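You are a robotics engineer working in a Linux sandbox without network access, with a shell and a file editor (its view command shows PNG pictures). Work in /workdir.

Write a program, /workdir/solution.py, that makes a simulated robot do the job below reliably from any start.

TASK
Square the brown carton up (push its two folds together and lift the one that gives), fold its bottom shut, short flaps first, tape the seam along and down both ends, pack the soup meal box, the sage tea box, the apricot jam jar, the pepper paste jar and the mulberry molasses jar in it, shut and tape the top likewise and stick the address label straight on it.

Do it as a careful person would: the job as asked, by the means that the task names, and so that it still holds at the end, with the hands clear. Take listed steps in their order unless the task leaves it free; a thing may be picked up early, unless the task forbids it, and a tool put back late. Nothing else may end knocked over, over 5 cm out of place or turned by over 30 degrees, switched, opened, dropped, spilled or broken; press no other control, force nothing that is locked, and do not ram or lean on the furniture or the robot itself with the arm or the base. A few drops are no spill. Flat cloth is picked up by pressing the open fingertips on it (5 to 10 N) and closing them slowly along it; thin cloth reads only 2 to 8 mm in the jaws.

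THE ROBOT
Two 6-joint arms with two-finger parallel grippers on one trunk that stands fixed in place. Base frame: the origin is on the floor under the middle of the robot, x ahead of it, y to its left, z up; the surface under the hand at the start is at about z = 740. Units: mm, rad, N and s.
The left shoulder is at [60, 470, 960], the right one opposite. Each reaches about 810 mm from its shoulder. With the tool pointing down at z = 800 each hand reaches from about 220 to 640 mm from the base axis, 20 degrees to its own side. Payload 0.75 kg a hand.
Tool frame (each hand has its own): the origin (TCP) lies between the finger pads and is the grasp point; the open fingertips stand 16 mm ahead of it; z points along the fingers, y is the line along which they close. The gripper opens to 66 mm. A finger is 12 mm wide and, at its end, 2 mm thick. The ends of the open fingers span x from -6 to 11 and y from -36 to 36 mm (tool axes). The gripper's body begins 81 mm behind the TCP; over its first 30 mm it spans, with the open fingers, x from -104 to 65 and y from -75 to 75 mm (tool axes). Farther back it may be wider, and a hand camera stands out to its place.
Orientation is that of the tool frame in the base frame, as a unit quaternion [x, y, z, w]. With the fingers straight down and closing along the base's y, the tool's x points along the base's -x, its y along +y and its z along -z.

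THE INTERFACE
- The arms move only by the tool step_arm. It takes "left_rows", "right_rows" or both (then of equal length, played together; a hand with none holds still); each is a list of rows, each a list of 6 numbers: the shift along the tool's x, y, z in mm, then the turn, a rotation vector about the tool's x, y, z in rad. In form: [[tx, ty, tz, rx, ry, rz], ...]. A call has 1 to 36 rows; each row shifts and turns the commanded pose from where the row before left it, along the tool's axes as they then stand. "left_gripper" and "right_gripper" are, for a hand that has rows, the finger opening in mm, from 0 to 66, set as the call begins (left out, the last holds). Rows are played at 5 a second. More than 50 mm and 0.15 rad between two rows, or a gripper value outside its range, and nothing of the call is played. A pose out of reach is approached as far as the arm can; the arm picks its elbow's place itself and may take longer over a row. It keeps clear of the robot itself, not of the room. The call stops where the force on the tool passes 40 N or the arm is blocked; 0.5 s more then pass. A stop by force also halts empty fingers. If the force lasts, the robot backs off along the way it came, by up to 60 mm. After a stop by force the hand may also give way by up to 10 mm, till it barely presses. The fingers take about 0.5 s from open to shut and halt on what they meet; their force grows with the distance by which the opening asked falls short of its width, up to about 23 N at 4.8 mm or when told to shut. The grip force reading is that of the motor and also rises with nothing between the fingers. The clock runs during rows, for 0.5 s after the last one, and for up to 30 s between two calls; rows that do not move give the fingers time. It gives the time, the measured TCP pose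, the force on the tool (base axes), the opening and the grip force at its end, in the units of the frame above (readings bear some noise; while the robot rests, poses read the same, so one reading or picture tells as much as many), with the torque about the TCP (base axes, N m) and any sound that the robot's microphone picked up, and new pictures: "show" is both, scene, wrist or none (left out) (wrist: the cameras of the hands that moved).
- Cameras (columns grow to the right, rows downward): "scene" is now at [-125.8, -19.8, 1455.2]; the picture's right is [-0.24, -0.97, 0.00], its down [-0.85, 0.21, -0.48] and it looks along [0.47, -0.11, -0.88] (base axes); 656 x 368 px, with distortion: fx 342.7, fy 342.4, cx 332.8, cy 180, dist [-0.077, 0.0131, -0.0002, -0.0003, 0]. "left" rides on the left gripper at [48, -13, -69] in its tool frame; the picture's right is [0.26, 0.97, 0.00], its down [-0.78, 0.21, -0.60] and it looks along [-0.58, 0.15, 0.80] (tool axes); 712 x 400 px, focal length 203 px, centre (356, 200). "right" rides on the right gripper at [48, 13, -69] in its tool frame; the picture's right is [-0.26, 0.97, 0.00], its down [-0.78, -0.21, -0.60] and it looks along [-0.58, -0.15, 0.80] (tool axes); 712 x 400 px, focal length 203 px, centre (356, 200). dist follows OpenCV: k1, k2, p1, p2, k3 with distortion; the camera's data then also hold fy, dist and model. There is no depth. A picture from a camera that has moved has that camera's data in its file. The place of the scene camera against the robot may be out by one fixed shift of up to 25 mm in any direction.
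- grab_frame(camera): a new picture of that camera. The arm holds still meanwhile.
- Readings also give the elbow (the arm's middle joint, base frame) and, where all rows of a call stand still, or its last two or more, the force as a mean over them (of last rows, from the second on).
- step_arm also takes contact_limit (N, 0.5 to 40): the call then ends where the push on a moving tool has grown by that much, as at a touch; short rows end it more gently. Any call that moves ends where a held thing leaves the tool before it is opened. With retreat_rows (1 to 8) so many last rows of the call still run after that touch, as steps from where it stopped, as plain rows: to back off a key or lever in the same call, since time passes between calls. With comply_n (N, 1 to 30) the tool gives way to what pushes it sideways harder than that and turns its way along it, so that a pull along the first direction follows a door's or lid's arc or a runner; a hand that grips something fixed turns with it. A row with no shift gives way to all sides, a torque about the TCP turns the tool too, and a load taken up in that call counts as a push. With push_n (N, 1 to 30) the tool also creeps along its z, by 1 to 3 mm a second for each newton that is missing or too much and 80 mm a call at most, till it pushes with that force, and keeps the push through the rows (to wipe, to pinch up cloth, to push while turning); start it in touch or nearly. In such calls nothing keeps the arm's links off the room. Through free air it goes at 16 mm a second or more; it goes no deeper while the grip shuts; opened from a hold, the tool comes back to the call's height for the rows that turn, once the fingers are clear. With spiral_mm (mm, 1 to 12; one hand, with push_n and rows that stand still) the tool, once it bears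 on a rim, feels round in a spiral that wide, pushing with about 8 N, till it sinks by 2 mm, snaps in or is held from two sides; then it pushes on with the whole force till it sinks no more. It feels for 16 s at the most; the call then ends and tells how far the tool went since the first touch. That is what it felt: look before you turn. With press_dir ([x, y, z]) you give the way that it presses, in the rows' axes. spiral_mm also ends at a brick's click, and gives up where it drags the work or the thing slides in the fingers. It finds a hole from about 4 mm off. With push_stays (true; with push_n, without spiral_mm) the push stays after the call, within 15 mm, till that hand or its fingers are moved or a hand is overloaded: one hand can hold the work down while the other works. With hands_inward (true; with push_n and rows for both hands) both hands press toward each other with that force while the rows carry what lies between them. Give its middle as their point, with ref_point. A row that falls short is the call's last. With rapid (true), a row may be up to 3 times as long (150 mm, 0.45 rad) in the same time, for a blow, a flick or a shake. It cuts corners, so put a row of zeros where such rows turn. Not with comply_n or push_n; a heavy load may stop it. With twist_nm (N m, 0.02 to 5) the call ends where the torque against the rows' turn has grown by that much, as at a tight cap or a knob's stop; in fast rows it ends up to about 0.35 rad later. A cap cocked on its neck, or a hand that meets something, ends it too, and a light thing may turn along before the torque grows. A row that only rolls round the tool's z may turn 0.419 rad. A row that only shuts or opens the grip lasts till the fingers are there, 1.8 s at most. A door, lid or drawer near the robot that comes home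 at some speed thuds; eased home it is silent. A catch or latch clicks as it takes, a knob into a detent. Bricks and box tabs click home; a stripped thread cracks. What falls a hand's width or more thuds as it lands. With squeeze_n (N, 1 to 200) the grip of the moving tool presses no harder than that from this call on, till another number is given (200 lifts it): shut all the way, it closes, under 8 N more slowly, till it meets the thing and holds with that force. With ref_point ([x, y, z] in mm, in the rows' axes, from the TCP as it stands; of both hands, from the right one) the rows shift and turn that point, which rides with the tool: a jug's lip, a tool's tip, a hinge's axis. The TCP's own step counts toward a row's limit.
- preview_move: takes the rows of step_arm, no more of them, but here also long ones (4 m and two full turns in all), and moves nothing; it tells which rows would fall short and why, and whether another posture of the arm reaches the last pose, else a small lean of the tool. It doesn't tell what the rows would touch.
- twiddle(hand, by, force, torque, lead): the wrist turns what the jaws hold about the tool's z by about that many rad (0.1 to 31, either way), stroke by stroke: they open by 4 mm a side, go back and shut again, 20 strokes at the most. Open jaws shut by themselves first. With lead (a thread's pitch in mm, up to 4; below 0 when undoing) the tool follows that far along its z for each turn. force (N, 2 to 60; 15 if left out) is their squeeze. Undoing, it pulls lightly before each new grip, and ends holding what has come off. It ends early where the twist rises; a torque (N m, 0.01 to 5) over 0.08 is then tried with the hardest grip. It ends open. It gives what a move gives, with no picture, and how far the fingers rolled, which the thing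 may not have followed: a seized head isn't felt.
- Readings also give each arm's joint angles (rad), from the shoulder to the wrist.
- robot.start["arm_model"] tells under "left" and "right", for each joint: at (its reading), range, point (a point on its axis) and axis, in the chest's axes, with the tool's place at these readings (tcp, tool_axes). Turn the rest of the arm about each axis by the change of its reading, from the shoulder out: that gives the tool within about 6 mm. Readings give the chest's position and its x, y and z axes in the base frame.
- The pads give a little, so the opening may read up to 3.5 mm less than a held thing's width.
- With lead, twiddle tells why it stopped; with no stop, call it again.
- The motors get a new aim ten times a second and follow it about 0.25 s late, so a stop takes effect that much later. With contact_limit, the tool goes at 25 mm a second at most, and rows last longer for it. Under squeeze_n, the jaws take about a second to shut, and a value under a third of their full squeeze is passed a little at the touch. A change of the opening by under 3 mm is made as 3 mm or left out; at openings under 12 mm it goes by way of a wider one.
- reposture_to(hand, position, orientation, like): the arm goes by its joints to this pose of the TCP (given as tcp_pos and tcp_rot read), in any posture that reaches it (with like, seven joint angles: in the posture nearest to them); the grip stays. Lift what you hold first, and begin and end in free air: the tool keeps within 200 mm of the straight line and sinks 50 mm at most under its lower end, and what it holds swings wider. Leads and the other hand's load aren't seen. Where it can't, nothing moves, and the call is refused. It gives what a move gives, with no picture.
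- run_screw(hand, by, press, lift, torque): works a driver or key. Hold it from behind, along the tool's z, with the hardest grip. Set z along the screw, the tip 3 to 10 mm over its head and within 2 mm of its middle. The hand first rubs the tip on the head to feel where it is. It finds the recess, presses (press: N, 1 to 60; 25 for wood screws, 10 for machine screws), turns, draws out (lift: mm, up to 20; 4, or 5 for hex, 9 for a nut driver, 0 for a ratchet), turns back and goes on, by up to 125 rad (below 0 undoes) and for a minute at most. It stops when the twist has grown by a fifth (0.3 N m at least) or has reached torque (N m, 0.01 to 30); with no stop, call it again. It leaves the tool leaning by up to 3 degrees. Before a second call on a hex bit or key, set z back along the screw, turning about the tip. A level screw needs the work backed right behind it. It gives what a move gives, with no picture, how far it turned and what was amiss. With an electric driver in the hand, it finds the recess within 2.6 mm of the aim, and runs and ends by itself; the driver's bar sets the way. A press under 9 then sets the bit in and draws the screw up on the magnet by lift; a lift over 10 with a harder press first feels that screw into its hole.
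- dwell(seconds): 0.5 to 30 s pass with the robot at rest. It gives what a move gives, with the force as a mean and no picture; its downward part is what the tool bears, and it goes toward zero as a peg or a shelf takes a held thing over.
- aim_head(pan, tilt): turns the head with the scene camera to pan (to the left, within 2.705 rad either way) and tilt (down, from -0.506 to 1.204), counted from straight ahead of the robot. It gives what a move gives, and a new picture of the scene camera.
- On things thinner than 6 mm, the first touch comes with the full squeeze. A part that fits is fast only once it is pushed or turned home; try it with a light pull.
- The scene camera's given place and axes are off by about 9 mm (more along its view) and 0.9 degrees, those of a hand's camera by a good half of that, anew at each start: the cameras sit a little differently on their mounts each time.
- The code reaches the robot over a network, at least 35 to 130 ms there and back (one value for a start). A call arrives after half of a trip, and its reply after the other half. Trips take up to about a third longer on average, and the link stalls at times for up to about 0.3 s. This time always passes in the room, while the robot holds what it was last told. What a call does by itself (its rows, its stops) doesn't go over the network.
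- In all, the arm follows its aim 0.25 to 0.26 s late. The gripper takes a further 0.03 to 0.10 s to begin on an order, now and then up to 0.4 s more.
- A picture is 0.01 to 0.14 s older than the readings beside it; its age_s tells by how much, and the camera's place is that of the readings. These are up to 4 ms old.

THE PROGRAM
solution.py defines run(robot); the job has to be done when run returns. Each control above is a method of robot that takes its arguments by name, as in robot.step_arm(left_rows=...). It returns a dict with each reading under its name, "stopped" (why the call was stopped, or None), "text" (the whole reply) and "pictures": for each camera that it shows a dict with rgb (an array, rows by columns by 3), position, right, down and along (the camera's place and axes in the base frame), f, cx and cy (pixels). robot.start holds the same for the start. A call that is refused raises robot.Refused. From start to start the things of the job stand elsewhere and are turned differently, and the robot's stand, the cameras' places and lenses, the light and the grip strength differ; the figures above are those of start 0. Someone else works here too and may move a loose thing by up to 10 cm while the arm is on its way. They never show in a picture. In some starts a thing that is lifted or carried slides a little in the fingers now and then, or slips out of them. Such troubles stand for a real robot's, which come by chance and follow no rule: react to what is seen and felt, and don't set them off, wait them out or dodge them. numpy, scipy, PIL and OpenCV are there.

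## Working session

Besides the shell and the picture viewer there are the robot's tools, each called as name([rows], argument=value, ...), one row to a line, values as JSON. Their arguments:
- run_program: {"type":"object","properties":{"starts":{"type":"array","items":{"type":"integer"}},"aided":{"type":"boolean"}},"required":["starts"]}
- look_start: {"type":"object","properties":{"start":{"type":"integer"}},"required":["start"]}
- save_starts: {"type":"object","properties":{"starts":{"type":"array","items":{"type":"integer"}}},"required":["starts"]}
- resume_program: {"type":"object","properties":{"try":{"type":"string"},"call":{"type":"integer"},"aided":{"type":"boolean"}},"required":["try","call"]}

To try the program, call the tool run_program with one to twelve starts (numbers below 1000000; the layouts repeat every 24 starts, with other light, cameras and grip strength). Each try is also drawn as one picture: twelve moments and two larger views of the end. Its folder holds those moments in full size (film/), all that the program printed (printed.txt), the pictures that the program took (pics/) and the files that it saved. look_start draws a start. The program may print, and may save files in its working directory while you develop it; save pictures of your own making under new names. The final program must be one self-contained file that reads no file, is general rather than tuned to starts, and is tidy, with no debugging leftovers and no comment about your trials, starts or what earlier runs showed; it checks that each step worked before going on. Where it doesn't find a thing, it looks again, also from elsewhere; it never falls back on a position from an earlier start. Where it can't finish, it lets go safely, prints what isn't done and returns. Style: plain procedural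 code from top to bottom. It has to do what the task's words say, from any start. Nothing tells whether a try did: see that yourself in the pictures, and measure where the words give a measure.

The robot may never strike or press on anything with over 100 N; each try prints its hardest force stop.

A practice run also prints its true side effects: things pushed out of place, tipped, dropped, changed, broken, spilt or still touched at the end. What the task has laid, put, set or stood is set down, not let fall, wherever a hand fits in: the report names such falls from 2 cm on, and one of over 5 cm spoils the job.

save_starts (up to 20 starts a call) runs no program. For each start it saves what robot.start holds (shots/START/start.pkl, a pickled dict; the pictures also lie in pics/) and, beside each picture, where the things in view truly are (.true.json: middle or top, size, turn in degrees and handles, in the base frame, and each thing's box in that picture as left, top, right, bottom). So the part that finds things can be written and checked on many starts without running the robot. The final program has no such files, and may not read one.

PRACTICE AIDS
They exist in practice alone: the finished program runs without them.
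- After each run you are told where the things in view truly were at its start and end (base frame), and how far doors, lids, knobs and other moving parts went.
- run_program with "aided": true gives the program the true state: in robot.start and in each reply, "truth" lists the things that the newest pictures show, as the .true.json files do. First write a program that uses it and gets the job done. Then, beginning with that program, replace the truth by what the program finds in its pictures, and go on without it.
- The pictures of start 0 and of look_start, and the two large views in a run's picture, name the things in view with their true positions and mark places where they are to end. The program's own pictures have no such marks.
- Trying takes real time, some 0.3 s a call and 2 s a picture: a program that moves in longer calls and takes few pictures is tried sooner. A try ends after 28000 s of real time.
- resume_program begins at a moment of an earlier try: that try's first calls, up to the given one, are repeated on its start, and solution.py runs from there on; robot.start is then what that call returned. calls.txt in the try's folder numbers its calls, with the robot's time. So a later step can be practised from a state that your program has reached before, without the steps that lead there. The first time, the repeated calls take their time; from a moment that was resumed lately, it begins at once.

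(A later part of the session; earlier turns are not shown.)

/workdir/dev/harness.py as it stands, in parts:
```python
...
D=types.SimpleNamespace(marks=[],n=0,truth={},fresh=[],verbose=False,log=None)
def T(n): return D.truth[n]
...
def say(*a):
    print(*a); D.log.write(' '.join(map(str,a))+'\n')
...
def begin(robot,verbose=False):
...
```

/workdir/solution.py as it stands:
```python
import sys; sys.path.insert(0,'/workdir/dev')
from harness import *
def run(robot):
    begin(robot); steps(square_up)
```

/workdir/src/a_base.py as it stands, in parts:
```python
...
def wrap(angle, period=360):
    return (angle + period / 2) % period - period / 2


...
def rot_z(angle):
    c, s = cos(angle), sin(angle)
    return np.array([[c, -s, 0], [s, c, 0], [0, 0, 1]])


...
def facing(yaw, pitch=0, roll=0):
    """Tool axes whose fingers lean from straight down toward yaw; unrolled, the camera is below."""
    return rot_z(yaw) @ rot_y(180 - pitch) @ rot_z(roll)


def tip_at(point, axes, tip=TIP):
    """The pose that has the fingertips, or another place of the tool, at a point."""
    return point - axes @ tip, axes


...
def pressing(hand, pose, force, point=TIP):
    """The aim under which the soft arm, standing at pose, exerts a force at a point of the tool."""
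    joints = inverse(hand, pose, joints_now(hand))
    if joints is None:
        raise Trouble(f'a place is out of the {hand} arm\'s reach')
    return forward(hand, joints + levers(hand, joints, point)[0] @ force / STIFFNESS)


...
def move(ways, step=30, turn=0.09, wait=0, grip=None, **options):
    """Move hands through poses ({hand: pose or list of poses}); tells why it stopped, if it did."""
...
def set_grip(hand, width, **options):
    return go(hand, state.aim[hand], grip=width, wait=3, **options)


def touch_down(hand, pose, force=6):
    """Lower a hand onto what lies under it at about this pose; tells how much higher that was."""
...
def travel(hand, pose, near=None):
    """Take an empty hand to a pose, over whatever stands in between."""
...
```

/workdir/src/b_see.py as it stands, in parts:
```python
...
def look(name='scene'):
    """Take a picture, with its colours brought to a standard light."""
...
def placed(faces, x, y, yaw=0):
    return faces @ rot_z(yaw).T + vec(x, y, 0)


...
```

```bash
cd /workdir; cat src/b_see.py src/c_survey.py
```

```text
# ---------------------------------------------------------------- cameras

TABLE_COLOUR = vec(120, 145, 110)
EDGE_LOSS = 0.5  # pixels by which a thing's colour ends inside its shaded edge


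def camera(shot):
    """A picture with its camera's true place, by the calibration in force."""
    if shot.name == 'scene':
        errors = state.errors['scene']
        position, axes, zoom = shot.position + errors[:3], matrix_of(errors[3:6]) @ shot.axes, 1 + errors[6]
    else:
        errors = state.errors[shot.name]
        read, true = forward(shot.name, shot.joints), forward(shot.name, shot.joints + errors[:6])
        position = true[0] + true[1] @ (read[1].T @ (shot.position - read[0]) + errors[6:9])
        axes, zoom = true[1] @ matrix_of(errors[9:]) @ read[1].T @ shot.axes, 1
    return SimpleNamespace(shot=shot, position=position, axes=axes, focal=shot.focal * zoom)


def look(name='scene'):
    """Take a picture, with its colours brought to a standard light."""
    if name != 'scene':
        call('dwell', seconds=0.5)
    data = call('grab_frame', camera=name)['pictures'][name]
    view = camera(SimpleNamespace(
        name=name, rgb=cv2.GaussianBlur(np.float32(data['rgb']), (0, 0), 0.7),
        joints=None if name == 'scene' else joint_readings(name),
        position=vec(*data['position']), axes=np.column_stack([data['right'], data['down'], data['along']]),
        focal=vec(data['f'], data.get('fy', data['f'])), centre=vec(data['cx'], data['cy']),
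        lens=data.get('dist', (0, 0))[:2]))
    if name not in state.gains:
        state.gains[name] = np.float32(TABLE_COLOUR / table_colour(view))
    view.shot.rgb *= state.gains[name]
    return view


def table_colour(view):
    spots = np.stack(np.meshgrid(range(300, 620, 8), range(-650, 330, 8), [TABLE]), -1)[:, :, 0]
    rgb = colours(view, project(view, spots)).reshape(-1, 3)
    rgb = rgb[rgb[:, 1] > 0.55 * np.percentile(rgb[:, 1], 90)]
    green = rgb[:, 1] / (rgb[:, 0] + 1)
    return np.median(rgb[green > np.percentile(green, 90) - 0.1], axis=0)


def bulge(view, flat):
    square = np.minimum((flat ** 2).sum(-1, keepdims=True), 3)
    return 1 + square * (view.shot.lens[0] + square * view.shot.lens[1])


def project(view, points):
    local = (points - view.position) @ view.axes
    flat = local[..., :2] / np.maximum(local[..., 2:], 5)
    return flat * bulge(view, flat) * view.focal + view.shot.centre


def on_level(view, pixels, height):
    """Where the rays through these pixels meet a level plane."""
    flat = seen = (pixels - view.shot.centre) / view.focal
    for _ in range(8):
        flat = seen / bulge(view, flat)
    rays = flat @ view.axes[:, :2].T + view.axes[:, 2]
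    return view.position + rays * (height - view.position[2]) / np.minimum(rays[..., 2:], -1e-3)


def colours(view, pixels):
    """The colours at a two-dimensional array of pixels; black outside the picture."""
    return cv2.remap(view.shot.rgb, np.float32(pixels - 0.5), None, cv2.INTER_LINEAR)


def looking(hand, eye, target, up):
    """The pose that has a hand's camera at eye and shows the target beyond the fingertips."""
    s = SIDE[hand]
    along = unit(vec(-0.38, 0.10 * s, 0.92))
    right = unit(np.cross(vec(-0.78, 0.21 * s, -0.60), along))
    ahead = unit(target - eye)
    across = unit(np.cross(up, ahead))
    axes = np.column_stack([across, np.cross(ahead, across), ahead]) @ np.vstack([right, np.cross(along, right), along])
    return eye - axes @ vec(48, -13 * s, -69), axes


# ---------------------------------------------------------------- finding things

def paint(red=(-1, 1), blue=(-1, 1), bright=(0, 9999), contrast=(1, 1, 1)):
    """A class of colours, and the blend of channels in which it stands out from the table."""
    return SimpleNamespace(low=vec(red[0], blue[0], bright[0]), high=vec(red[1], blue[1], bright[1]),
                           contrast=vec(*contrast))


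CARD = paint((0.015, 0.10), (-0.175, -0.06), (130, 700), (1, -0.83, 0))
GOLD = paint((0, 0.10), (-0.4, -0.18), contrast=(1, 0, -1.1))
RED = paint((0.21, 1), contrast=(1, -0.83, 0))
TAPE = paint((0.09, 0.2), (-0.4, -0.12), contrast=(1, -0.83, 0))
CREAM = paint((-0.03, 0.025), (-0.125, -0.055), (280, 9999), (1, -0.83, 0))
SAGE = paint((-0.12, -0.02), (-0.4, -0.125), contrast=(0, 0.76, -1))
WHITE = paint((-0.045, 0.02), (-0.075, 0.05), (470, 9999))
PAPER = paint((-0.05, 0.03), (-0.06, 0.05), (430, 9999))
BLACK = paint((-0.05, 0.04), (-0.05, 0.08), (0, 330))
GREEN = paint((-0.1, -0.045), (-0.125, -0.05), (200, 700))


def shows(rgb, colour):
    total = rgb.sum(-1)
    tint = np.stack([(rgb[..., 0] - rgb[..., 1]) / (total + 20), (rgb[..., 2] - rgb[..., 1]) / (total + 20), total], -1)
    return ((tint >= colour.low) & (tint <= colour.high)).all(-1)


def plan(view, height, middle=(450, -130), reach=(300, 680)):
    """The picture as a map of a level plane, 2 mm to a cell: the cells' places and their colours."""
    x, y = (np.arange(m - r, m + r + 1, 2) for m, r in zip(middle, reach))
    places = np.stack(np.meshgrid(x, y, [height], indexing='ij'), -1)[:, :, 0]
    return places, colours(view, project(view, places))


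def best_place(places, worth, size, yaws):
    """Where an oblong covers the most worth and has the least around it: (x, y, yaw) and the score."""
    radius = int(np.hypot(*size) / 4) + 6
    cells = 2.0 * np.stack(np.mgrid[-radius:radius + 1, -radius:radius + 1], -1)
    best = None, -np.inf
    for yaw in yaws:
        outside = (np.abs(cells @ rot_z(yaw)[:2, :2]) - vec(*size) / 2).max(-1)
        core, rim = outside < 0, (outside > 2) & (outside < 10)
        kernel = np.float32(core / core.sum() - 0.5 * rim / rim.sum())
        score = cv2.filter2D(np.float32(worth), -1, kernel, borderType=cv2.BORDER_CONSTANT)
        cell = np.unravel_index(score.argmax(), score.shape)
        if score[cell] > best[1]:
            best = vec(*places[cell][:2], yaw), score[cell]
    return best


def oblong(x, y, z):
    """A level face from the spans of x and y."""
    return np.array([(x[0], y[0], z), (x[1], y[0], z), (x[1], y[1], z), (x[0], y[1], z)], float)


def prism(base, height):
    """The faces of an upright solid over a convex ring of points."""
    up, ring = vec(0, 0, height), np.vstack([base, base[:1]])
    sides = [(a, b, b + up, a + up) for a, b in itertools.pairwise(ring)]
    return np.array(sides + [ring[[0, k, k + 1, k + 2]] + up for k in range(1, len(base) - 1, 2)])


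def circle(radius, z):
    return np.array([(radius * cos(a), radius * sin(a), z) for a in range(0, 360, 20)])


def placed(faces, x, y, yaw=0):
    return faces @ rot_z(yaw).T + vec(x, y, 0)


def outline(view, faces):
    """Points on the outline that these faces have in a picture, as blends of their corners."""
    corners = faces.reshape(-1, 3)
    cover = np.zeros(4 * np.array(view.shot.rgb.shape[:2]), np.uint8)
    for face in project(view, faces):
        cv2.fillConvexPoly(cover, np.int32(np.clip(4 * face, -20000, 20000)), 1)
    blends, ways = [], []
    for a in range(len(corners)):
        b = a + 1 if a % 4 < 3 else a - 3
        count = max(1, int(np.linalg.norm(corners[b] - corners[a]) / 8))
        for part in (np.arange(count) + 0.5) / count:
            blends.append(np.bincount([a, b], [1 - part, part], len(corners)))
            ways.append(corners[b] - corners[a])
    blends = np.array(blends)
    points = blends @ corners
    pixels = project(view, points)
    normals = unit(project(view, points + 0.01 * np.array(ways)) - pixels + 1e-9)[:, ::-1] * vec(1, -1)
    sides = np.float32(4 * (pixels[:, None] + 0.6 * np.stack([normals, -normals], 1)))
    covered = np.int8(cv2.remap(cover, sides, None, cv2.INTER_NEAREST))
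    outward = covered[:, 1] - covered[:, 0]
    keep = (outward != 0) & ((points - view.position) @ view.axes[:, 2] > 30)
    return blends[keep], pixels[keep], (normals * outward[:, None])[keep]


def find_edges(view, faces, colour, reach):
    """Look across an outline for where the thing's colour ends; what the robot hides is left out."""
    blends, pixels, outward = outline(view, faces)
    if not len(pixels):
        return SimpleNamespace(blends=blends, pixels=pixels, outward=outward, in_sight=0)
    steps = np.arange(-reach - 3, reach + 4)
    grid = pixels[:, None] + outward[:, None] * steps[:, None]
    rgb = np.mean([colours(view, grid + k * outward[:, None, ::-1] * vec(1, -1)) for k in (-1, 0, 1)], 0)
    level, inside, hidden = rgb @ colour.contrast, shows(rgb, colour), shows(rgb, BLACK)
    drop = level[:, 2:-4] - level[:, 4:-2]
    within, beyond = inside[:, :-6] | inside[:, 1:-5], ~(inside | hidden)[:, 6:]
    score = drop * within * beyond * (1 - 0.3 * np.abs(steps[3:-3]) / reach)
    rows, best = np.arange(len(pixels)), np.clip(score.argmax(1), 1, 2 * reach - 1)
    before, peak, after = (drop[rows, best + k] for k in (-1, 0, 1))
    offset = best - reach + np.clip(0.5 * (before - after) / np.minimum(before - 2 * peak + after, -1e-3), -1, 1)
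    found = score[rows, best] > 4
    return SimpleNamespace(blends=blends[found], pixels=(pixels + outward * (offset[:, None] + EDGE_LOSS))[found],
                           outward=outward[found], in_sight=(found | ~hidden.any(1)).sum())


def fit(model, guess, spread, reaches):
    """Adjust a model's figures till its outlines lie on the pictures' edges.

    model(figures) gives a list of (view, faces, colour); spread tells how far each figure may be from
    its guess. The result is the figures and the share of the outlines in sight that lies on an edge.
    """
    figures, spread = vec(*guess), vec(*spread)
    for reach in reaches:
        edges = [find_edges(*part, reach) for part in model(figures)]

        def misses(trial):
            return np.concatenate([((project(view, edge.blends @ faces.reshape(-1, 3)) - edge.pixels) * edge.outward).sum(1)
                                   for (view, faces, _), edge in zip(model(trial), edges)])

        for _ in range(2):
            miss = misses(figures)
            slopes = np.array([misses(figures + 1e-3 * step) - miss for step in np.diag(spread)]) * 1e3
            weighted = slopes / (1 + (4 * miss / reach) ** 2) / max(1, 0.2 * reach) ** 2
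            figures = figures - spread * np.linalg.solve(weighted @ slopes.T + np.eye(len(spread)),
                                                         weighted @ miss + (figures - guess) / spread)
    return figures, (np.abs(misses(figures)) < 0.6 * reach).sum() / max(12, sum(edge.in_sight for edge in edges))


# ---------------------------------------------------------------- survey and calibration

# The flat carton about the middle of its lower long wall; its folds lie at y = 110 and y = -260.
FLAT = np.concatenate([prism(oblong((-127.5, 127.5), (-108, 111), TABLE + 1), 3.5),
                       prism(oblong((-127.5, 127.5), (-261, -42), TABLE + 9.5), 3.5),
                       [oblong((-124, 124), (-42, 111), TABLE + 9) + np.outer((3, 3, -2.5, -2.5), (0, 0, 1))],
                       [oblong((-124, 124), (-261, -108), TABLE + 4) + np.outer((3.5, 3.5, -3, -3), (0, 0, 1))]])
# The red parts of the lying tape gun about the middle of its handle.
GUN = np.concatenate([prism(oblong((-64, 65), (-12.5, 8.5), TABLE + 16), 27.5),
                      prism(circle(36, TABLE + 52.5) + vec(126, 25, 0), 3)])
LABEL = np.array([oblong((-57.5, 57.5), (-38.5, 38.5), TABLE + 75)])
LID = prism(circle(26, TABLE + 50), 11)
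GOODS = {'soup meal box': (52, 85, 28), 'sage tea box': (50, 80, 26), 'apricot jam jar': (52, 52, 61),
         'pepper paste jar': (52, 52, 61), 'mulberry molasses jar': (52, 52, 61)}
JARS = [name for name in GOODS if 'jar' in name]


def shape_of(name):
    """The faces and the colour by which a thing is measured."""
    if name in JARS:
        return LID, GOLD
    if name in GOODS:
        width, length, height = GOODS[name]
        box = prism(oblong((-width / 2, width / 2), (-length / 2, length / 2), TABLE), height)
        return box, SAGE if 'tea' in name else CREAM
    return {'flat carton': (FLAT, CARD), 'tape gun': (GUN, RED), 'label': (LABEL, PAPER)}[name]


def measure(view, name, guess):
    """x, y and yaw of a thing that is roughly at guess; None if its outline is not there."""
    faces, colour = shape_of(name)
    place, share = fit(lambda f: [(view, placed(faces, *f), colour)], guess, (12, 12, 0.1 if name in JARS else 8),
                       (5, 4, 3) if view.shot.name == 'scene' and name in GOODS else (14, 7, 3))
    return place if share > 0.3 else None


def find_flat_carton(view):
    places, rgb = plan(view, TABLE + 8)
    (x, y, yaw), score = best_place(places, shows(rgb, CARD), (254, 372), range(-60, 61, 5))
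    return measure(view, 'flat carton', (x - 75 * sin(yaw), y + 75 * cos(yaw), yaw)) if score > 0.4 else None


def find_gun(view):
    places, rgb = plan(view, TABLE + 40)
    guess, score = best_place(places, shows(rgb, RED), (130, 26), range(-60, 61, 5))
    return measure(view, 'tape gun', guess) if score > 0.4 else None


def find_label(view):
    places, rgb = plan(view, TABLE + 75, (560, 80), (160, 300))
    paper = cv2.morphologyEx(np.uint8(shows(rgb, PAPER)), cv2.MORPH_CLOSE, np.ones((7, 7)))
    guess, score = best_place(places, paper - 1.0 * shows(rgb, BLACK), (114, 76), range(-60, 61, 5))
    return measure(view, 'label', guess) if score > 0.7 else None


def find_leaflet(view):
    """The room behind the foot of the stand-up leaflet."""
    places, rgb = plan(view, TABLE, (720, -130), (190, 600))
    paper = cv2.morphologyEx(np.uint8(shows(rgb, PAPER)), cv2.MORPH_CLOSE, np.ones((9, 25))) > 0
    foot = paper[10:] & ~paper[:-10] & np.roll(paper, -30, 0)[10:]
    (x, y, yaw), _ = best_place(places[10:], foot, (20, 280), range(-40, 41, 4))
    return block((x + 60 * cos(yaw), y + 60 * sin(yaw)), yaw, (70, 165), TABLE + 230)


def find_good(view, name, near=None, but=()):
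    """x, y and yaw of a box, or of any jar, that stands on the table outside the blocks in but; or None."""
    size = GOODS[name]
    level = TABLE + (size[2] - 2 if name in JARS else size[2] / 2 + 4)
    places, rgb = plan(view, level, *([(450, 120), (220, 320)] if near is None else [near[:2], (140, 140)]))
    if name in JARS:
        worth = 1.0 * shows(rgb, GOLD)
    else:
        sage = shows(rgb, SAGE)
        by_sage = cv2.blur(np.float32(sage), (23, 23)) > 0.07
        worth = 1.0 * (sage | shows(rgb, CREAM) | shows(rgb, WHITE)) * (by_sage if 'tea' in name else ~by_sage)
    worth[places[..., 0] < state.table_front + 10] = 0
    for thing in but:
        worth[beside(places, thing) < 0] = 0
    guess, score = best_place(places, worth, size[:2], [0] if name in JARS else range(-90, 90, 10))
    return measure(view, name, guess) if score > 0.35 else None


def jar_tint(view, place):
    """How much redder and yellower than grey the filling of a jar is."""
    toward = heading(view.position[:2] - place[:2])
    spots = [[vec(*place[:2], TABLE + z) + 25 * rot_z(toward + a)[:, 0] for a in range(-60, 61, 8)] for z in range(8, 44, 3)]
    red, green, blue = colours(view, project(view, np.array(spots))).reshape(-1, 3).T
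    tints = np.column_stack([red - green, green - blue]) / (red + green + blue + 20)[:, None]
    return tints[np.argsort(tints @ vec(1, -0.6))[-15:]].mean(0)


def note_place(name, place):
    """Enter where a thing stands, and the room that it takes."""
    state.places[name] = x, y, yaw = place = vec(*place)
    if name in GOODS:
        state.things[name] = block(place, yaw, vec(*GOODS[name][:2]) / 2, TABLE + GOODS[name][2])
    else:
        middle, half, top = {'flat carton': ((0, -75), (128, 187), 14), 'tape gun': ((90, 17), (155, 63), 58),
                             'label': ((15, 0), (72, 60), 76)}[name]
        state.things[name] = block(placed(vec(*middle, 0), x, y, yaw), yaw, half, TABLE + top)


def views_from_elsewhere():
    """A picture from the head, and then more from other places for as long as they are asked for."""
    yield look()
    for pan, tilt in ((0.1, 0.9), (-0.55, 0.9), (-0.25, 0.93)):
        call('aim_head', pan=pan, tilt=tilt)
        yield look()
    for hand, y in (('left', 250), ('left', 20), ('right', -450)):
        travel(hand, looking(hand, vec(340, y + 60 * SIDE[hand], 1060), vec(460, y, TABLE), vec(1, 0, 0)))
        view = look(hand)
        park(hand)
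        yield view


def survey():
    """Find the carton, the gun, the label and the goods."""
    finders = {'flat carton': find_flat_carton, 'tape gun': find_gun, 'label': find_label}
    for view in views_from_elsewhere():
        if 'leaflet' not in state.things:
            state.things['leaflet'] = find_leaflet(view)
            places, rgb = plan(view, TABLE, (300, -100), (150, 350))
            state.table_front = places[np.argmax(shows(rgb, GREEN).mean(1) > 0.25), 0, 0]
        for name in [*finders, *JARS, 'sage tea box', 'soup meal box']:
            if name not in state.places:
                known = [thing for other, thing in state.things.items() if other != 'unknown']
                place = finders[name](view) if name in finders else find_good(view, name, but=known)
                if place is not None:
                    note_place(name, place)
        missing = [name for name in [*finders, *GOODS] if name not in state.places]
        if not missing:
            break
    else:
        raise Trouble(f'the {missing[0]} is nowhere to be seen')
    del state.things['unknown']
    jars = sorted((state.places[name] for name in JARS), key=lambda place: jar_tint(view, place)[0])
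    jars[1:] = sorted(jars[1:], key=lambda place: heading(jar_tint(view, place)))
    for name, place in zip(reversed(JARS), jars):
        note_place(name, place)


def viewpoints(hand, target, count):
    """Postures that show the target to a hand's camera and differ as much as they can."""
    choices = []
    for x, y, z, up in itertools.product(range(230, 500, 60), range(-560, 261, 80), (930, 1000, 1070), range(0, 360, 45)):
        distance = np.linalg.norm(vec(x, y, z) - target)
        if distance < min(2 * (z - TABLE), 420 + 40 * SIDE[hand]):
            pose = looking(hand, vec(x, y, z), target, rot_z(up)[:, 0])
            joints, points = inverse(hand, pose), hull(pose)
            if (joint_room(joints) > 0.25 and joints[4] > 0.4 and abs(joints[3]) < 1.5
                    and points[:, 2].min() > TABLE + 140 and 150 < points[:, 0].min() and points[:, 0].max() < 560):
                choices.append(joints)
    chosen = choices[:1]
    while len(chosen) < count:
        gaps = np.linalg.norm((np.array(choices)[:, None] - chosen) * vec(2, 2, 2, 1.5, 2, 0.7), axis=2)
        chosen.append(choices[gaps.min(1).argmax()])
    return sorted(chosen, key=lambda joints: joints[5])


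def calibrate():
    """Work out how the arms' readings and the cameras' given places are off, from views of the flat carton."""
    for view in views_from_elsewhere():
        place = find_flat_carton(view)
        if place is not None:
            break
    else:
        raise Trouble('the carton is nowhere to be seen')
    shots = [view.shot]
    for hand in SIDE:
        for joints in viewpoints(hand, placed(vec(0, -75, TABLE), *place), 7):
            travel(hand, forward(hand, joints))
            shots.append(look(hand).shot)
        park(hand)
    share = fit_errors(shots, place)
    for hand in SIDE:
        state.aim[hand] = pose_now(hand)
    return share


def fit_errors(shots, place):
    """Adjust the joints' zeros and the cameras' mounts till all pictures show the flat carton in one place."""
    def model(figures):
        state.errors = dict(zip(('scene', 'left', 'right'), np.split(figures[3:], (7, 19))))
        return [(camera(shot), placed(FLAT, *figures[:3]), CARD) for shot in shots]

    arm = (0.02, 0.015, 0.015, 0.05, 0.035, 0.035, 4, 4, 5, 0.006, 0.006, 0.006)
    figures, share = fit(model, (*place, *np.zeros(31)), (25, 25, 3, 10, 10, 12, 0.01, 0.01, 0.01, 0.015, *arm, *arm),
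                         (36, 20, 10, 5, 3, 3))
    model(figures)
    return share
```

```bash
cd /workdir; cat src/d_goods.py; cat dev/job.py
```

```text
# ---------------------------------------------------------------- picking and placing

def holding_pose(name, x, y, floor, yaw, pitch):
    """The hand's pose round one of the goods that stands at x, y on a floor."""
    return vec(x, y, floor + (50 if name in JARS else 20 + 16 * (cos(pitch) - 1) + 6 * abs(sin(pitch)))), facing(yaw, pitch)


def merit(hand, name, pose):
    """How much room the open hand has on its way in to a pose; negative if it cannot get there."""
    way = [backed(pose, by) for by in (0, 30, 60, 100)]
    if not reachable(hand, way + [raised(pose, 120)]):
        return -100
    joints = inverse(hand, pose)
    return min(22, *(clearance(hull(step), [name]) for step in way)) - 2 * abs(joints[3]) - abs(joints[5])


def best_grasp(hand, name, pitches):
    """The merit, yaw and pitch of the best way to take a thing."""
    x, y, yaw = state.places[name]
    return max((merit(hand, name, holding_pose(name, x, y, TABLE, turn, pitch)) - 0.15 * abs(pitch - pitches[0]), turn, pitch)
               for pitch in pitches for turn in (range(-180, 180, 15) if name in JARS else (yaw - 90, yaw + 90)))


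def other_things(name):
    return [thing for other, thing in state.things.items() if other != name]


def find_again(name):
    """Look all over the table for one of the goods that is not where it was."""
    park('left', 'right')
    for view in views_from_elsewhere():
        place = find_good(view, name, but=other_things(name))
        if place is not None:
            return note_place(name, place)
    raise Trouble(f'the {name} is nowhere to be seen')


def is_holding(hand, name):
    return abs(opening(hand) - GOODS[name][0] + 1) < 5


def pick_up(hand, name, pitches):
    """Take one of the goods off the table; tells the pitch at which it is held, or None if it cannot be had."""
    for _ in range(5):
        worth, yaw, pitch = best_grasp(hand, name, pitches)
        if worth < -5:
            return None
        was = state.places[name]
        travel(hand, backed(holding_pose(name, *was[:2], TABLE, yaw, pitch), 100))
        if opening(hand) < 64:
            set_grip(hand, 66)
        place = find_good(look(hand), name, was, other_things(name))
        if place is None:
            find_again(name)
            continue
        note_place(name, place)
        turn = 0 if name in JARS else wrap(place[2] - was[2], 180)
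        pose = holding_pose(name, *place[:2], TABLE, yaw + turn, pitch)
        if np.linalg.norm(place[:2] - was[:2]) > 20 or abs(turn) > 15 or not reachable(hand, [pose], room=0.03):
            continue
        go(hand, backed(pose, 45), step=25)
        settle(hand)
        go(hand, backed(pose, 38), step=5)
        if not go(hand, pose, step=5, contact_limit=12):
            set_grip(hand, 0)
            if is_holding(hand, name):
                state.load[hand] = 1.5 if name in JARS else 0.5, (0, 0, 0)
                return pitch
            set_grip(hand, 66)
        go(hand, backed(pose, 100), step=20)
    raise Trouble(f'the {name} cannot be picked up')


def carry(hand, name, pose):
    """Take what the hand holds to just above a pose, no higher than need be; tells if it is still held."""
    start, joints = pose_now(hand), joints_now(hand)
    load = circle(28, -50) if name in JARS else circle(48, -20)
    turn = wrap(heading(pose[1][:, 1]) - heading(start[1][:, 1]))
    for height, whole in itertools.product(range(30, 220, 15), (turn, turn - 360 * np.sign(turn))):
        way = [(vec(*(start[0] + part * (pose[0] - start[0]))[:2], start[0][2] + height), rot_z(part * whole) @ start[1])
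               for part in np.linspace(0, 1, 25)]
        way[-1] = way[-1][0], pose[1]
        if (way[-1][0][2] > pose[0][2] + 25 and reachable(hand, way, joints, 0.03)
                and min(clearance(np.vstack([hull(step, 52), step[0] + load]), [name]) for step in way) > 10):
            go(hand, way, step=25)
            return is_holding(hand, name)
    raise Trouble(f'there is no way to carry the {name}')


def set_down(hand, pose):
    """Lower what the hand holds to a pose, let go and withdraw."""
    go(hand, raised(pose, 24), step=15)
    settle(hand)
    go(hand, raised(pose, 16), step=4)
    go(hand, raised(pose, -2), step=4, contact_limit=8)
    state.load[hand] = NO_LOAD
    set_grip(hand, 62)
    go(hand, raised(state.aim[hand], 75), step=15)


def free_spots(name, xs, ys):
    """Places on the table's top for one of the goods, with the room that each has."""
    things = other_things(name) + [block(state.places[box], state.places[box][2], (62, 15), 0)
                                   for box in GOODS if box not in JARS + [name]]
    spots = []
    for x, y in itertools.product(xs, ys):
        room = min(beside(vec(x, y, 0), thing) for thing in things) - GOODS[name][1] / 2
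        if x > state.table_front + 50 and room > 8:
            spots.append((room, x, y))
    return spots


def shift_good(hand, name, xs, ys):
    """Move one of the goods to the roomiest of some places; tells if it is there now."""
    pitch = pick_up(hand, name, (0, 10, 20, 30, 40, -10, -20))
    if pitch is None:
        return False
    spots = sorted(free_spots(name, xs, ys), key=lambda spot: -min(spot[0], 45) - 0.1 * spot[2] * SIDE[hand])[:12]
    _, x, y, yaw = max((merit(hand, name, holding_pose(name, x, y, TABLE, yaw, pitch)) - 0.5 * k, x, y, yaw)
                       for k, (_, x, y) in enumerate(spots + [(0, *state.places[name][:2])]) for yaw in range(-180, 180, 30))
    pose = holding_pose(name, x, y, TABLE, yaw, pitch)
    if not carry(hand, name, pose):
        find_again(name)
        return False
    set_down(hand, pose)
    note_place(name, (x, y, yaw + 90))
    return True


def clear_goods():
    """Move the goods out of the way of the work on the carton, to where the left hand can take them."""
    for attempt in range(14):
        astray = [name for name in GOODS if state.places[name][1] < 208]
        if not astray:
            astray = [name for name in GOODS if attempt < 8 and best_grasp('left', name, packing_pitches(name))[0] < 0]
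        if not astray:
            return park('left')
        worth, name = max((best_grasp('left', name, (0, 10, 20, 30, 40))[0], name) for name in astray)
        if worth > -3:
            shift_good('left', name, range(260, 561, 20), range(215, 346, 13))
        else:
            park('left')
            shift_good('right', name, range(280, 461, 20), range(-40, 101, 20))
            park('right')
    raise Trouble('the goods cannot be moved out of the way')


def packing_pitches(name):
    return (5,) if name in JARS else (20,)
from mot import *
def shiftgood(n,to,z,fix=(0,0),yaw=None):
    c=C(n); p=V(c[0],c[1],z)
    if yaw is None: yaw=-60 if 'jar' in n else (T(n)['yaw']+90+150)%180-150
    R=reachori('left',p+V(0,0,60),yaw)
    one('left',[(p+V(0,0,110),R),(p+V(0,0,60),R)],grip=66)
    e=meas('left')[0]-W.cmd['left'][0]
    shift('left',[-e[0]+fix[0],-e[1]+fix[1],-25],step=10,show='wrist')
    shift('left',[0,0,-35],step=12,show='wrist')
    grip('left',0,hold=4)
    shift('left',[0,0,90],step=25)
    q=V(*to,z+2)
    one('left',[(q+V(0,0,90),R),(q+V(0,0,20),R)])
    one('left',(q-V(0,0,3),R),step=8)
    grip('left',66)
    shift('left',[0,0,100])
def drag(to):
    c,Z=cframe(); R=ori(90,0); p=c+Z@V(0,-60,0); d=V(*to,c[2])-c
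    one('right',[tip([*p[:2],900],R),tip([*p[:2],766],R)],grip=66)
    touch('right',V(0,0,-35)); shift('right',[0,0,-4])
    shift('right',d,step=12)
    shift('right',[0,0,100],show='scene')
def theta():
    for t in W.last['truth']:
        if t['name'] in('brown carton left wall','brown carton right wall'): return t['now']
    for t in W.last['truth']:
        if t['name']=='brown carton back wall': return 180-t['now']
def square(slide=60):
    c,Z=cframe(); c[2]=740
    RL=Z@ori(-90,37,-90); RR=Z@ori(90,36)
    L=c+Z@V(-14,110,0); Rr=c+Z@V(-6,-260,0)
    move(left=tip(L+V(0,25,90),RL),right=tip(Rr+V(0,-25,90),RR),left_gripper=0,right_gripper=46)
    move(left=tip(L+V(0,14,18),RL),right=tip(Rr+V(0,-22,18),RR),step=15)
    touch('left',V(0,0,-35)),touch('right',V(0,0,-35))
    move(left=(W.cmd['left'][0]+Z@V(-6,-22,-3),RL),right=(W.cmd['right'][0]+Z@V(0,26,0),RR),step=5)
    z0=meas('right')[0][2]
    shift('right',[0,0,26],step=6)
    shift('right',Z@V(0,20,0),step=4,show='scene')
    p=meas('right')[0]; p0=V(W.cmd['right'][0][0],p[1]-3,z0); od=W.cmd['right'][0][1]-p[1]; l0=W.cmd['left'][0]
    def at(a,o=0,dz=0,s=0):
        t=np.radians(a); return p0+Z@V(0,150*(1-np.cos(t))+o-s*slide,150*np.sin(t)-5+dz),RR
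    one('right',[at(20,od*0.7),at(35,od*0.4)],step=8,show='scene')
    move(right=[at(50,6,0,.2),at(65,3,0,.5),at(75,2,0,.8),at(83,2,-2,1)],left=[(l0+Z@V(4,-s*slide,2),RL) for s in(.2,.5,.8,1)],step=8,show='both')
    shift('left',Z@V(0,25,8),step=8); shift('left',Z@V(-20,110,110),show='scene')
    one('right',at(90,3,-2,1),step=5,show='both')
    top=V(W.cmd['right'][0][0],*meas('right')[0][1:])
    def over(a,dz=0):
        t=np.radians(a); return top+Z@V(0,-150*np.cos(t)+3,150*(np.sin(t)-1)+dz),RR
    one('right',[over(100,-4),over(110,-4),over(117,-4)],step=5,show='both')
    wait(10)
    one('right',[over(105,3),over(90,6)],step=5,show='scene')
    shift('right',Z@V(0,-50,30),show='scene')
    wait(3); snap()
def cstate():
    """centre and frame of the carton from the truth"""
    l,r=C('brown carton left wall'),C('brown carton right wall')
    return (l+r)/2,unit(l-r)
def sq_pose(h,c,Z,beta,phi,half):
    R=Z@squeeze_ori(h,beta,phi,True)
    return tip(c+Z@V(0,SIDE[h]*half,0),R)
def both(c,Z,beta,phi,half): return {h:sq_pose(h,c,Z,beta,phi,half) for h in SIDE}
def bothway(lst,**kw): return move(left=[p['left'] for p in lst],right=[p['right'] for p in lst],**kw)
def cz(z=917):
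    c,y=cstate(); c[2]=z
    return c,rz(np.radians((T('brown carton')['yaw']+90+90)%180-90))
def takegun(p0=15,p1=35):
    t=T('red tape gun'); G=rz(np.radians(10)); p=V(*t['handles'][0])+G@V(8,0,0); R=ori(10,p0)
    one('right',jpath('right',(p+V(0,0,170),R)),grip=66)
    one('right',(p+V(0,0,30),R))
    e=meas('right')[0]-W.cmd['right'][0]; p=p-e*V(1,1,0)
    one('right',(p-V(0,0,3),R),step=10)
    grip('right',0,hold=5)
    L=235
    one('right',[(p+G@V(L*(1-np.cos(t)),0,L*np.sin(t)+2),ori(10,p0+(p1-p0)*t/(np.pi/2))) for t in np.radians(np.arange(5,96,5))],step=15)
    shift('right',[0,0,150],step=20)
def sidehold(c,Z,along,across,z,yaw=-20,pitch=55): return tip(c+Z@V(across,along,z),Z@ori(yaw,pitch))
def cz(z=917):
    t=T('brown carton inside'); c=V(*t['top']); c[2]=z
    return c,rz(np.radians((t['yaw']+90+90)%180-90))
class Gun:
    def __init__(s,flip,z=917):
        s.c,s.Z=cz(z); s.k=1 if flip else -1; s.yaw=np.degrees(np.arctan2(s.Z[1,0],s.Z[0,0]))+180*flip
    def at(s,u,z,lean,x=0): return gunpose(s.c+s.Z@V(x,s.k*u,z),lean,s.yaw)
    def go(s,*p,step=5,astep=.04,**k):
        v=W.verbose; W.verbose=False
        r=one('right',[s.at(*a) for a in p],step=step,astep=astep,**k); W.verbose=v
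        o=s.Z.T@(roller()-s.c)
        print('#%d'%W.n,p[-1],'roller u%.0f z%.0f x%.0f'%(s.k*o[1],o[2],o[0]),'F',(s.Z.T@force('right')).round(),'T%.2f'%(s.Z.T@W.last['right_ft_torque'])[0],s.true() if r['pictures'] else '','w%.1f'%r['right_gripper_width'],[l for l in r['text'].split('\n') if 'heard' in l],r['stopped'] or '',tsum().split(' back')[0] if r['pictures'] else '')
        return r
    def true(s):
        if not any(t['name']=='red tape gun' for t in W.last['truth']): return ''
        o,G=gun_truth(); p,R=meas('right'); o=s.Z.T@(p+R@o-s.c); a=(s.Z.T@R@G)[:,0]
        return 'TRUE u%.0f z%.0f x%.0f lean%.0f side%.0f'%(s.k*o[1],o[2],o[0],np.degrees(np.arctan2(-s.k*a[1],-a[2])),np.degrees(a[0]))
def putgun(home,p0=15,p1=35):
    G=rz(np.radians(10)); p=V(*home)+G@V(8,0,0); L=235
    arc=[(p+G@V(L*(1-np.cos(t)),0,L*np.sin(t)+2),ori(10,p0+(p1-p0)*t/(np.pi/2))) for t in np.radians(np.arange(90,-1,-5))]
    one('right',[(arc[0][0]+V(0,0,110),arc[0][1]),(arc[0][0]+V(0,0,30),arc[0][1])],step=25,astep=.06,show='scene')
    one('right',arc[2:10],step=12,show='scene')
    one('right',arc[10:],step=12,show='scene')
    grip('right',66); shift('right',[0,0,120],show='scene')
def flip_pose(h,c,Z,beta,phi,half,roll0=0):
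    s=SIDE[h]
    R=Z@ry(np.radians(phi))@ori(-90*s,90,roll0)
    R=Rot.from_rotvec(Z@V(1,0,0)*s*np.radians(90-beta)).as_matrix()@R
    return tip(c+Z@V(0,s*half,0),R)
def rollover(xe=400,ye=-190):
    c,Z=cz(888); G=c+Z@V(-48,0,0); y0=np.arctan2(Z[1,0],Z[0,0])
    def P(G,psi,F,half=113.5,yaw=y0,b=84):
        Y=rz(yaw); return {h:pressed(h,flip_pose(h,G,Y,b,35+psi,half,0),Y@V(0,-SIDE[h]*F,0)) for h in SIDE}
    for h in SIDE: one(h,jpath(h,P(G+V(0,0,130),0,0,170,b=60)[h]),grip=36)
    bothway([P(G,0,0,145)],step=20)
    bothway([P(G,0,0),P(G,0,12)],step=5,show='scene')
    way=[]
    for psi in range(0,91,10):
        t=np.radians(psi); k=np.sin(t)
        way.append(P(V(*(G[:2]*(1-k)+V(xe,ye)*k),740+25+148*np.cos(t)+126*np.sin(t)),psi,12,yaw=y0*(1-k)))
    bothway(way[:5],step=10,astep=.07,show='scene'); bothway(way[5:],step=10,astep=.07,show='scene')
    E=V(xe,ye,860)
    bothway([P(E,90,12,yaw=0)],step=6,show='scene')
    bothway([P(E,90,0,yaw=0),P(E,90,0,150,yaw=0)],step=6)
    bothway([P(E+V(0,0,140),90,0,190,yaw=0,b=60)],show='scene')
def standup(H,Z,to,zh):
    def at(H,Z,a,back=35):
        R=Z@ry(np.radians(a))@ori(10,90,-90); return H-R[:,2]*back,R
    one('right',jpath('right',at(H+V(0,0,80),Z,25,140)),grip=66)
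    one('right',at(H,Z,25,115))
    one('right',at(H,Z,25,35),step=15,show='scene')
    grip('right',0,hold=4,show='scene')
    I=np.eye(3); E=V(to[0]+77,to[1],zh)
    one('right',[at(H+V(20,0,40),Z,35),at(V(E[0]-70,E[1],970),I,55),at(V(E[0]-25,E[1],max(960,zh+75)),I,80),at(E+V(0,0,50),I,96)],step=15,show='scene')
    one('right',[at(E+V(0,0,20),I,96),at(E+V(0,0,-2),I,92)],step=6,show='scene')
    grip('right',66)
    shift('right',[0,-20,90],show='scene')
def topframe():
    c,y=cstate(); c[2]=841; y=y*np.sign(y[1])
    return c,rz(np.arctan2(-y[0],y[1]))
def flaparc(c,Z,side,a,r,R,along=0):
    """side: unit vector from the middle to the wall; a: the flap's angle inward from upright"""
    n=V(*side,0); t=np.radians(a); half=112 if side[1] else 77
    return tip(c+Z@(n*(half-r*np.sin(t))+V(0,0,r*np.cos(t)-(3 if side[1] else 0))+V(abs(n[1]),abs(n[0]),0)*along),Z@R)
```

```bash
cd /workdir; ./lg 081; ls runs/081*/im; cat runs/023*/solution.py; cat runs/025*/solution.py
```

```text
#176 look bW178
#179 touch_down l[323 -74 774] F[-2 3 2] w0 lag [-4 0 -1]
#181 touch_down l[328 -75 767] F[-5 7 3] w0 lag [1 -2 2]
#182 touch_down l[330 -75 754] F[-1 1 3] w0 STOP 7 touch [0 0 0]
#185 touch_down r[322 -465 788] F[1 0 3] w66 lag [-1 0 0]
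#186 touch_down r[322 -465 777] F[-1 -1 3] w66 lag [-1 0 -1]
#187 touch_down r[323 -465 767] F[1 1 1] w66 STOP 6 touch [0 0 0]
#188 square_up l[319 -92 757] F[0 10 0] w0 r[325 -446 767] F[0 -15 -3] w66 lag [13 11 1] [7 -18 0]
#189 look bW178 lW2
#190 square_up l[320 -91 757] F[1 22 -1] w0 r[327 -444 793] F[-1 -26 -3] w66 lag [33 31 -15] [11 -33 0]
#191 look bW178 lW2
#192 square_up l[323 -87 755] F[-4 17 14] w0 r[337 -430 858] F[-2 -28 3] w66 lag [14 13 1] [16 -37 2]
#193 look bW178 lW2
#194 square_up l[329 -111 754] F[-6 18 5] w0 r[324 -371 894] F[0 -6 0] w66 lag [14 12 6] [5 -6 3]
#195 look bW178 lW2
#196 square_up l[332 -116 754] F[1 4 8] w0 r[326 -375 897] F[1 -1 1] w66 STOP 3 (left hand): the force on the tool passed its limit a lag [0 0 0] [0 0 0]
#197 look bW178 lW2
#198 square_up l[328 -58 882] F[5 -8 -2] w0 lag [1 -1 17]
#200 square_up r[319 -301 883] F[-3 -3 -1] w66 lag [2 3 4]
#201 look bW178 lW2
#202 square_up r[321 -263 835] F[2 0 3] w66 lag [2 3 4]
#203 look bW178 lW2
#204 square_up
#205 square_up r[316 -352 907] F[4 2 -1] w66 lag [2 3 2]
#206 nudge r[318 -404 956] F[-1 0 -3] w66 lag [4 1 2]
#208 look 
== square_up: call 208
176s.pkl
176s.png
189s.pkl
189s.png
191s.pkl
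191s.png
193s.pkl
193s.png
195s.pkl
195s.png
197s.pkl
197s.png
201s.pkl
201s.png
203s.pkl
203s.png
208s.pkl
208s.png
import sys; sys.path.insert(0,'/workdir/dev')
from job import *
def run(robot):
    begin(robot)
    shiftgood('soup meal box',(400,330),760,(4,-4)); W.verbose=False
    shiftgood('mulberry molasses jar',(290,310),785)
    one('left',(V(330,150,950),ori(-70,20)))
    head(-0.2,0.98)
    drag((335,-160))
    W.verbose=True
    square()
import sys; sys.path.insert(0,'/workdir/dev')
from job import *
def run(robot):
    begin(robot)
    shiftgood('soup meal box',(400,330),760,(0,0),44); W.verbose=False
    shiftgood('mulberry molasses jar',(290,310),785)
    one('left',(V(330,150,950),ori(-70,20)))
    head(-0.2,0.98)
    drag((347,-192))
    W.verbose=True
    square()
```

```bash
cd /workdir; python3 - <<'E'
import cv2,numpy as np
ims=[cv2.imread(f'runs/081_start0/im/{n}s.png') for n in (189,191,193,195)] if True else 0
import glob
d=glob.glob('runs/081*')[0]
ims=[cv2.imread(f'{d}/im/{n}s.png')[90:330,170:520] for n in (189,191,193,195)]
ims=[cv2.resize(i,None,fx=1.5,fy=1.5,interpolation=cv2.INTER_CUBIC) for i in ims]
cv2.imwrite('tmp/m.png',np.vstack([np.hstack(ims[:2]),np.hstack(ims[2:])]))
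E
grep -n "" runs/023*/printed.txt | sed -n 8,40p | cut -c1-260; sed -n 1,60p dev/mot.py
```

```text
8:#8  l [403 324 763] e[ 3 -6  4] [-1 -1  0] F[ 2 -1  2] w66 
9:#9  l [394 331 851] e[-6  1 -8] [0 1 0] F[-1  0 -4] w66 
10:#20 head C[395, -225, 742] y-90 t0 backwall=178 leftwall=2
11:#26  l [334 -11 845] e[0 6 2] [1 0 0] F[-4  6  1] w0 r [ 344 -443  843] e[0 8 0] [1 0 0] F[-5  2  1] w66 
12:#27  l [336 -24 772] e[2 4 1] [0 0 1] F[-5  6  3] w0 r [ 346 -443  771] e[2 8 0] [1 0 0] F[-3 -1  2] w66 
13:#28  l [336 -26 757] e[ 2  3 21] [0 0 1] F[-2  1  3] w0 stopped in row 8 (left hand): touch 
14:#29  r [ 345 -443  760] e[ 1  8 24] [1 0 0] F[0 1 0] w66 stopped in row 7 (right hand): touch 
15:#30  l [347 -37 757] e[13 13  3] [1 0 1] F[-6 17 10] w0 r [ 351 -431  760] e[ 7 -6  0] [ 1 -1 -1] F[  4 -12   0] w66 
16:#31  r [ 350 -430  782] e[ 6 -5 -3] [ 0 -1 -1] F[ 3 -9 -4] w66 
17:#32  r [ 354 -425  785] e[ 10 -21   0] [-1 -2 -2] F[  3 -24   0] w66 C[349, -159, 742] y-93 t0 backwall=169 leftwall=10
18:#33  r [ 358 -404  840] e[  4 -11  -2] [ 0 -1 -2] F[ -1 -14   1] w66 C[351, -159, 742] y-92 t0 backwall=146 leftwall=33 rightwall=33
19:#34  r [ 360 -297  907] e[ 6 -5  5] [ 1  0 -2] F[-1 -9  8] w66 C[351, -161, 743] y-92 t1 backwall=94 leftwall=85 rightwall=85
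20:#35  l [339 -21 757] e[ 5  4 -5] [1 0 1] F[ 5 -6 -3] w0 
21:#36  l [311  82 871] e[-3 -2 -1] [0 0 0] F[ 4 -5 -2] w0 C[351, -161, 742] y-92 t0 backwall=93 leftwall=86 rightwall=86
22:#37  r [ 356 -274  908] e[2 1 5] [ 1  0 -1] F[-3 -5  3] w66 C[348, -159, 742] y-93 t0 backwall=87 leftwall=92 rightwall=92
23:#38  r [ 357 -204  887] e[ 1 -3  1] [ 0  0 -1] F[-6 -6  2] w66 C[340, -188, 748] y-98 t3 backT=-5 backwall=48 leftwall=131 rightwall=131
24:#39  r [ 358 -264  916] e[2 6 2] [1 0 0] F[4 2 0] w66 C[339, -187, 742] y-99 t0 backwall=83 leftwall=96 rightwall=96
25:#40  r [ 355 -307  950] e[-2  4 -4] [1 1 0] F[-1  0 -4] w66 C[339, -187, 742] y-98 t0 backwall=105 leftwall=74 rightwall=74
26:#42 snap scene C[339, -187, 742] y-98 t0 backwall=106 leftwall=73 rightwall=73
from kin import *
import cv2, re, pickle, glob, os, json
class W:
    dry=False; nogun=True; robot=None; last=None; n=0; cmd={}; verbose=True; truth={}; memo={}
def meas(h,r=None):
    r=r or W.last
    return V(*r[h+'_tcp_pos']), Rot.from_quat(r[h+'_tcp_rot']).as_matrix()
def joints(h): return np.delete(np.array(W.last[h+'_joint angles']),2)
def force(h): return V(*W.last[h+'_ft_force'])
def note(r):
    W.n+=1
    if 'time_s' in r: W.last=r
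    for t in r.get('truth') or []: W.truth[t['name']]=t
    for c,p in (r.get('pictures') or {}).items():
        os.makedirs('im',exist_ok=True)
        cv2.imwrite(f'im/{W.n:03d}{c[0]}.png',p['rgb'][:,:,::-1])
        d={k:(v.tolist() if hasattr(v,'tolist') else v) for k,v in p.items() if k!='rgb'}
        json.dump(d,open(f'im/{W.n:03d}{c[0]}.json','w'))
        json.dump(dict(truth=r.get('truth'),read={k:v for k,v in W.last.items() if k not in('pictures','truth','text','arm_model')}),open(f'im/{W.n:03d}.true','w'))
    return r
def save():
    os.makedirs('st',exist_ok=True)
    pickle.dump(dict(n=W.n,cmd=W.cmd,truth=W.truth,memo=W.memo,t=W.last['time_s']),open(f'st/{W.n:04d}.pkl','wb'))
def begin(robot):
    W.robot=robot; W.last=robot.start; W.n=-1; note(robot.start)
    W.cmd={h:meas(h) for h in SIDE}
    if robot.start['time_s']>0:
        best=None
        for f in sorted(glob.glob('/workdir/runs/*/st/*.pkl'),reverse=True):
            s=pickle.load(open(f,'rb'))
            if abs(s['t']-robot.start['time_s'])<0.26 and all(np.linalg.norm(s['cmd'][h][0]-meas(h)[0])<60 for h in SIDE): best=s; print('resumed from',f); break
        if best: W.n=best['n']; W.cmd=best['cmd']; W.truth=best['truth']; W.memo=best['memo']; note(robot.start); W.n-=1
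def between(a,b,t):
    return a[0]+(b[0]-a[0])*t, a[1]@Rot.from_rotvec(Rot.from_matrix(a[1].T@b[1]).as_rotvec()*t).as_matrix()
def gap(a,b): return np.linalg.norm(a[0]-b[0]), np.linalg.norm(Rot.from_matrix(a[1].T@b[1]).as_rotvec())
def row(a,b): return [float(x) for x in np.r_[a[1].T@(b[0]-a[0]),Rot.from_matrix(a[1].T@b[1]).as_rotvec()]]
def tsum(r=None):
    out=[]
    for t in (r or W.last).get('truth') or []:
        n=t['name'].replace('brown carton','C')
        if 'moves' in t: out.append(n[2:].replace('bottom flap','B').replace('top flap','T').replace(' ','')+'=%d'%t['now'])
        elif n=='C': out.append('C%s y%d t%d'%([int(x) for x in t['centre']],t['yaw'],t['tilt']))
        elif 'gun' in n: out.append('gun%s y%d t%d'%([int(x) for x in t['centre']],t['yaw'],t['tilt']))
    return ' '.join(sorted(o for o in out if not o.endswith('=0') and not (o.startswith('gun') and W.nogun)))
def move(left=None,right=None,step=40,astep=0.13,hold=0,tag='',**kw):
    """left/right: a pose or a list of poses (equal length if both)"""
    ways={h:([w] if isinstance(w,tuple) else list(w)) for h,w in (('left',left),('right',right)) if w is not None}
    path={h:[W.cmd[h]] for h in ways}
    for k in range(max(len(w) for w in ways.values())):
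        ends={h:(V(*w[min(k,len(w)-1)][0]),w[min(k,len(w)-1)][1]) for h,w in ways.items()}
        n=int(max(1,*[np.ceil(max(g[0]/step,g[1]/astep)-1e-6) for g in [gap(path[h][-1],ends[h]) for h in ways]]))
        for h in ways:
            a=path[h][-1]; path[h]+=[between(a,ends[h],(i+1)/n) for i in range(n)]
    for h in ways:
        path[h]+=[path[h][-1]]*hold
        q=joints(h); worst=9
        for P in path[h]:
            q2=ik(h,*P,near=q); worst=min(worst,margin(q2)); q=q if q2 is None else q2
        if worst<0.02: raise RuntimeError('reach %s %.2f %s'%(h,worst,[None if (q:=ik(h,*P)) is None else q.round(2).tolist() for P in path[h][::max(1,len(path[h])//4)]]))
    N=len(next(iter(path.values())))-1
```

View /workdir/tmp/m.png

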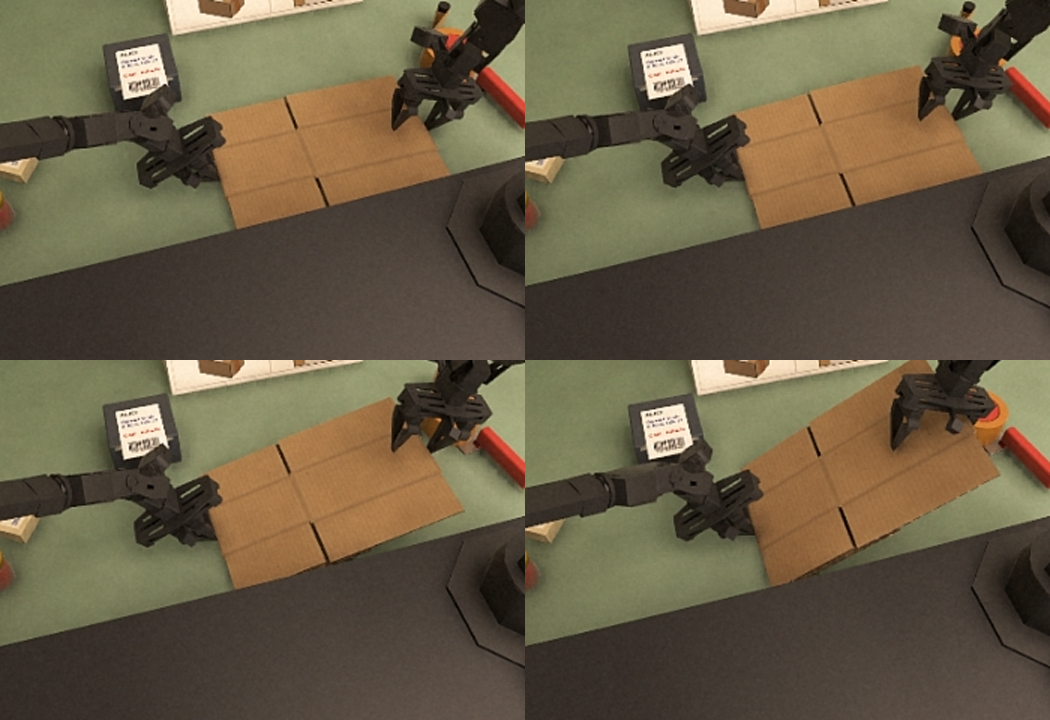

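```bash
cd /workdir; cat > solution.py <<'E'
import sys; sys.path.insert(0,'/workdir/dev')
from harness import *
def wall():
    look()
    for t in D.fresh:
        if t['name'] in('brown carton left wall','brown carton right wall'): return t['now']
    return 180-[t['now'] for t in D.fresh if 'back wall' in t['name']][0]
def trial(L,R,lift=22):
    look(); t=T('brown carton'); place=vec(*t['centre'][:2],wrap(t['yaw']+90,180)); frame=rot_z(place[2])
    level={h:TABLE for h in SIDE}; conf={'left':L,'right':R}
    def pose(hand,y,z,push=0,down=0):
        pitch,roll,w=conf[hand]
        tip=TIP if roll else (-6,0,16)
        at=tip_at(placed(vec(0,y,level[hand]+z+(0 if roll else 12*sin(pitch))),*place),frame@facing(-90*SIDE[hand],pitch,roll),tip)
        return pressing(hand,at,frame@vec(0,-SIDE[hand]*push,-down),tip)
    for hand,y in (('left',128),('right',-280)):
        travel(hand,pose(hand,y,70)); set_grip(hand,conf[hand][2])
        level[hand]+=touch_down(hand,pose(hand,y,0))
    def both(F,z,d): move({'left':pose('left',112,0,F,4),'right':pose('right',-261+z*z/400,z,F,d)},step=5,wait=1)
    both(0,0,3); both(10,0,3); both(10,lift,0)
    out=[]
    for F in (10,16,22,28,33):
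        both(F,lift,0); a=wall(); out.append('%d/%d:%.1f'%(F,-state.reply['right_ft_force'][1],a))
        if a>5: break
    say(L,R,'lv %.1f %.1f'%(level['left']-740,level['right']-740),*out)
    both(8,lift,0); both(5,2,0); both(0,2,0)
    move({'left':[pose('left',130,4),pose('left',130,70)],'right':[pose('right',-285,4),pose('right',-285,70)]},step=15)
def run(robot):
    begin(robot)
    W=(35,-90,0)
    for L,R in ((W,(20,0,66)),(W,(50,0,66)),(W,(36,0,66)),((17,0,66),(36,0,66)),((17,0,66),(46,0,66)),((17,0,66),(20,0,66)),((28,0,66),(46,0,66))):
        try: trial(L,R)
        except Trouble as e: say(L,R,e)
E
```

```text
(no output)
```

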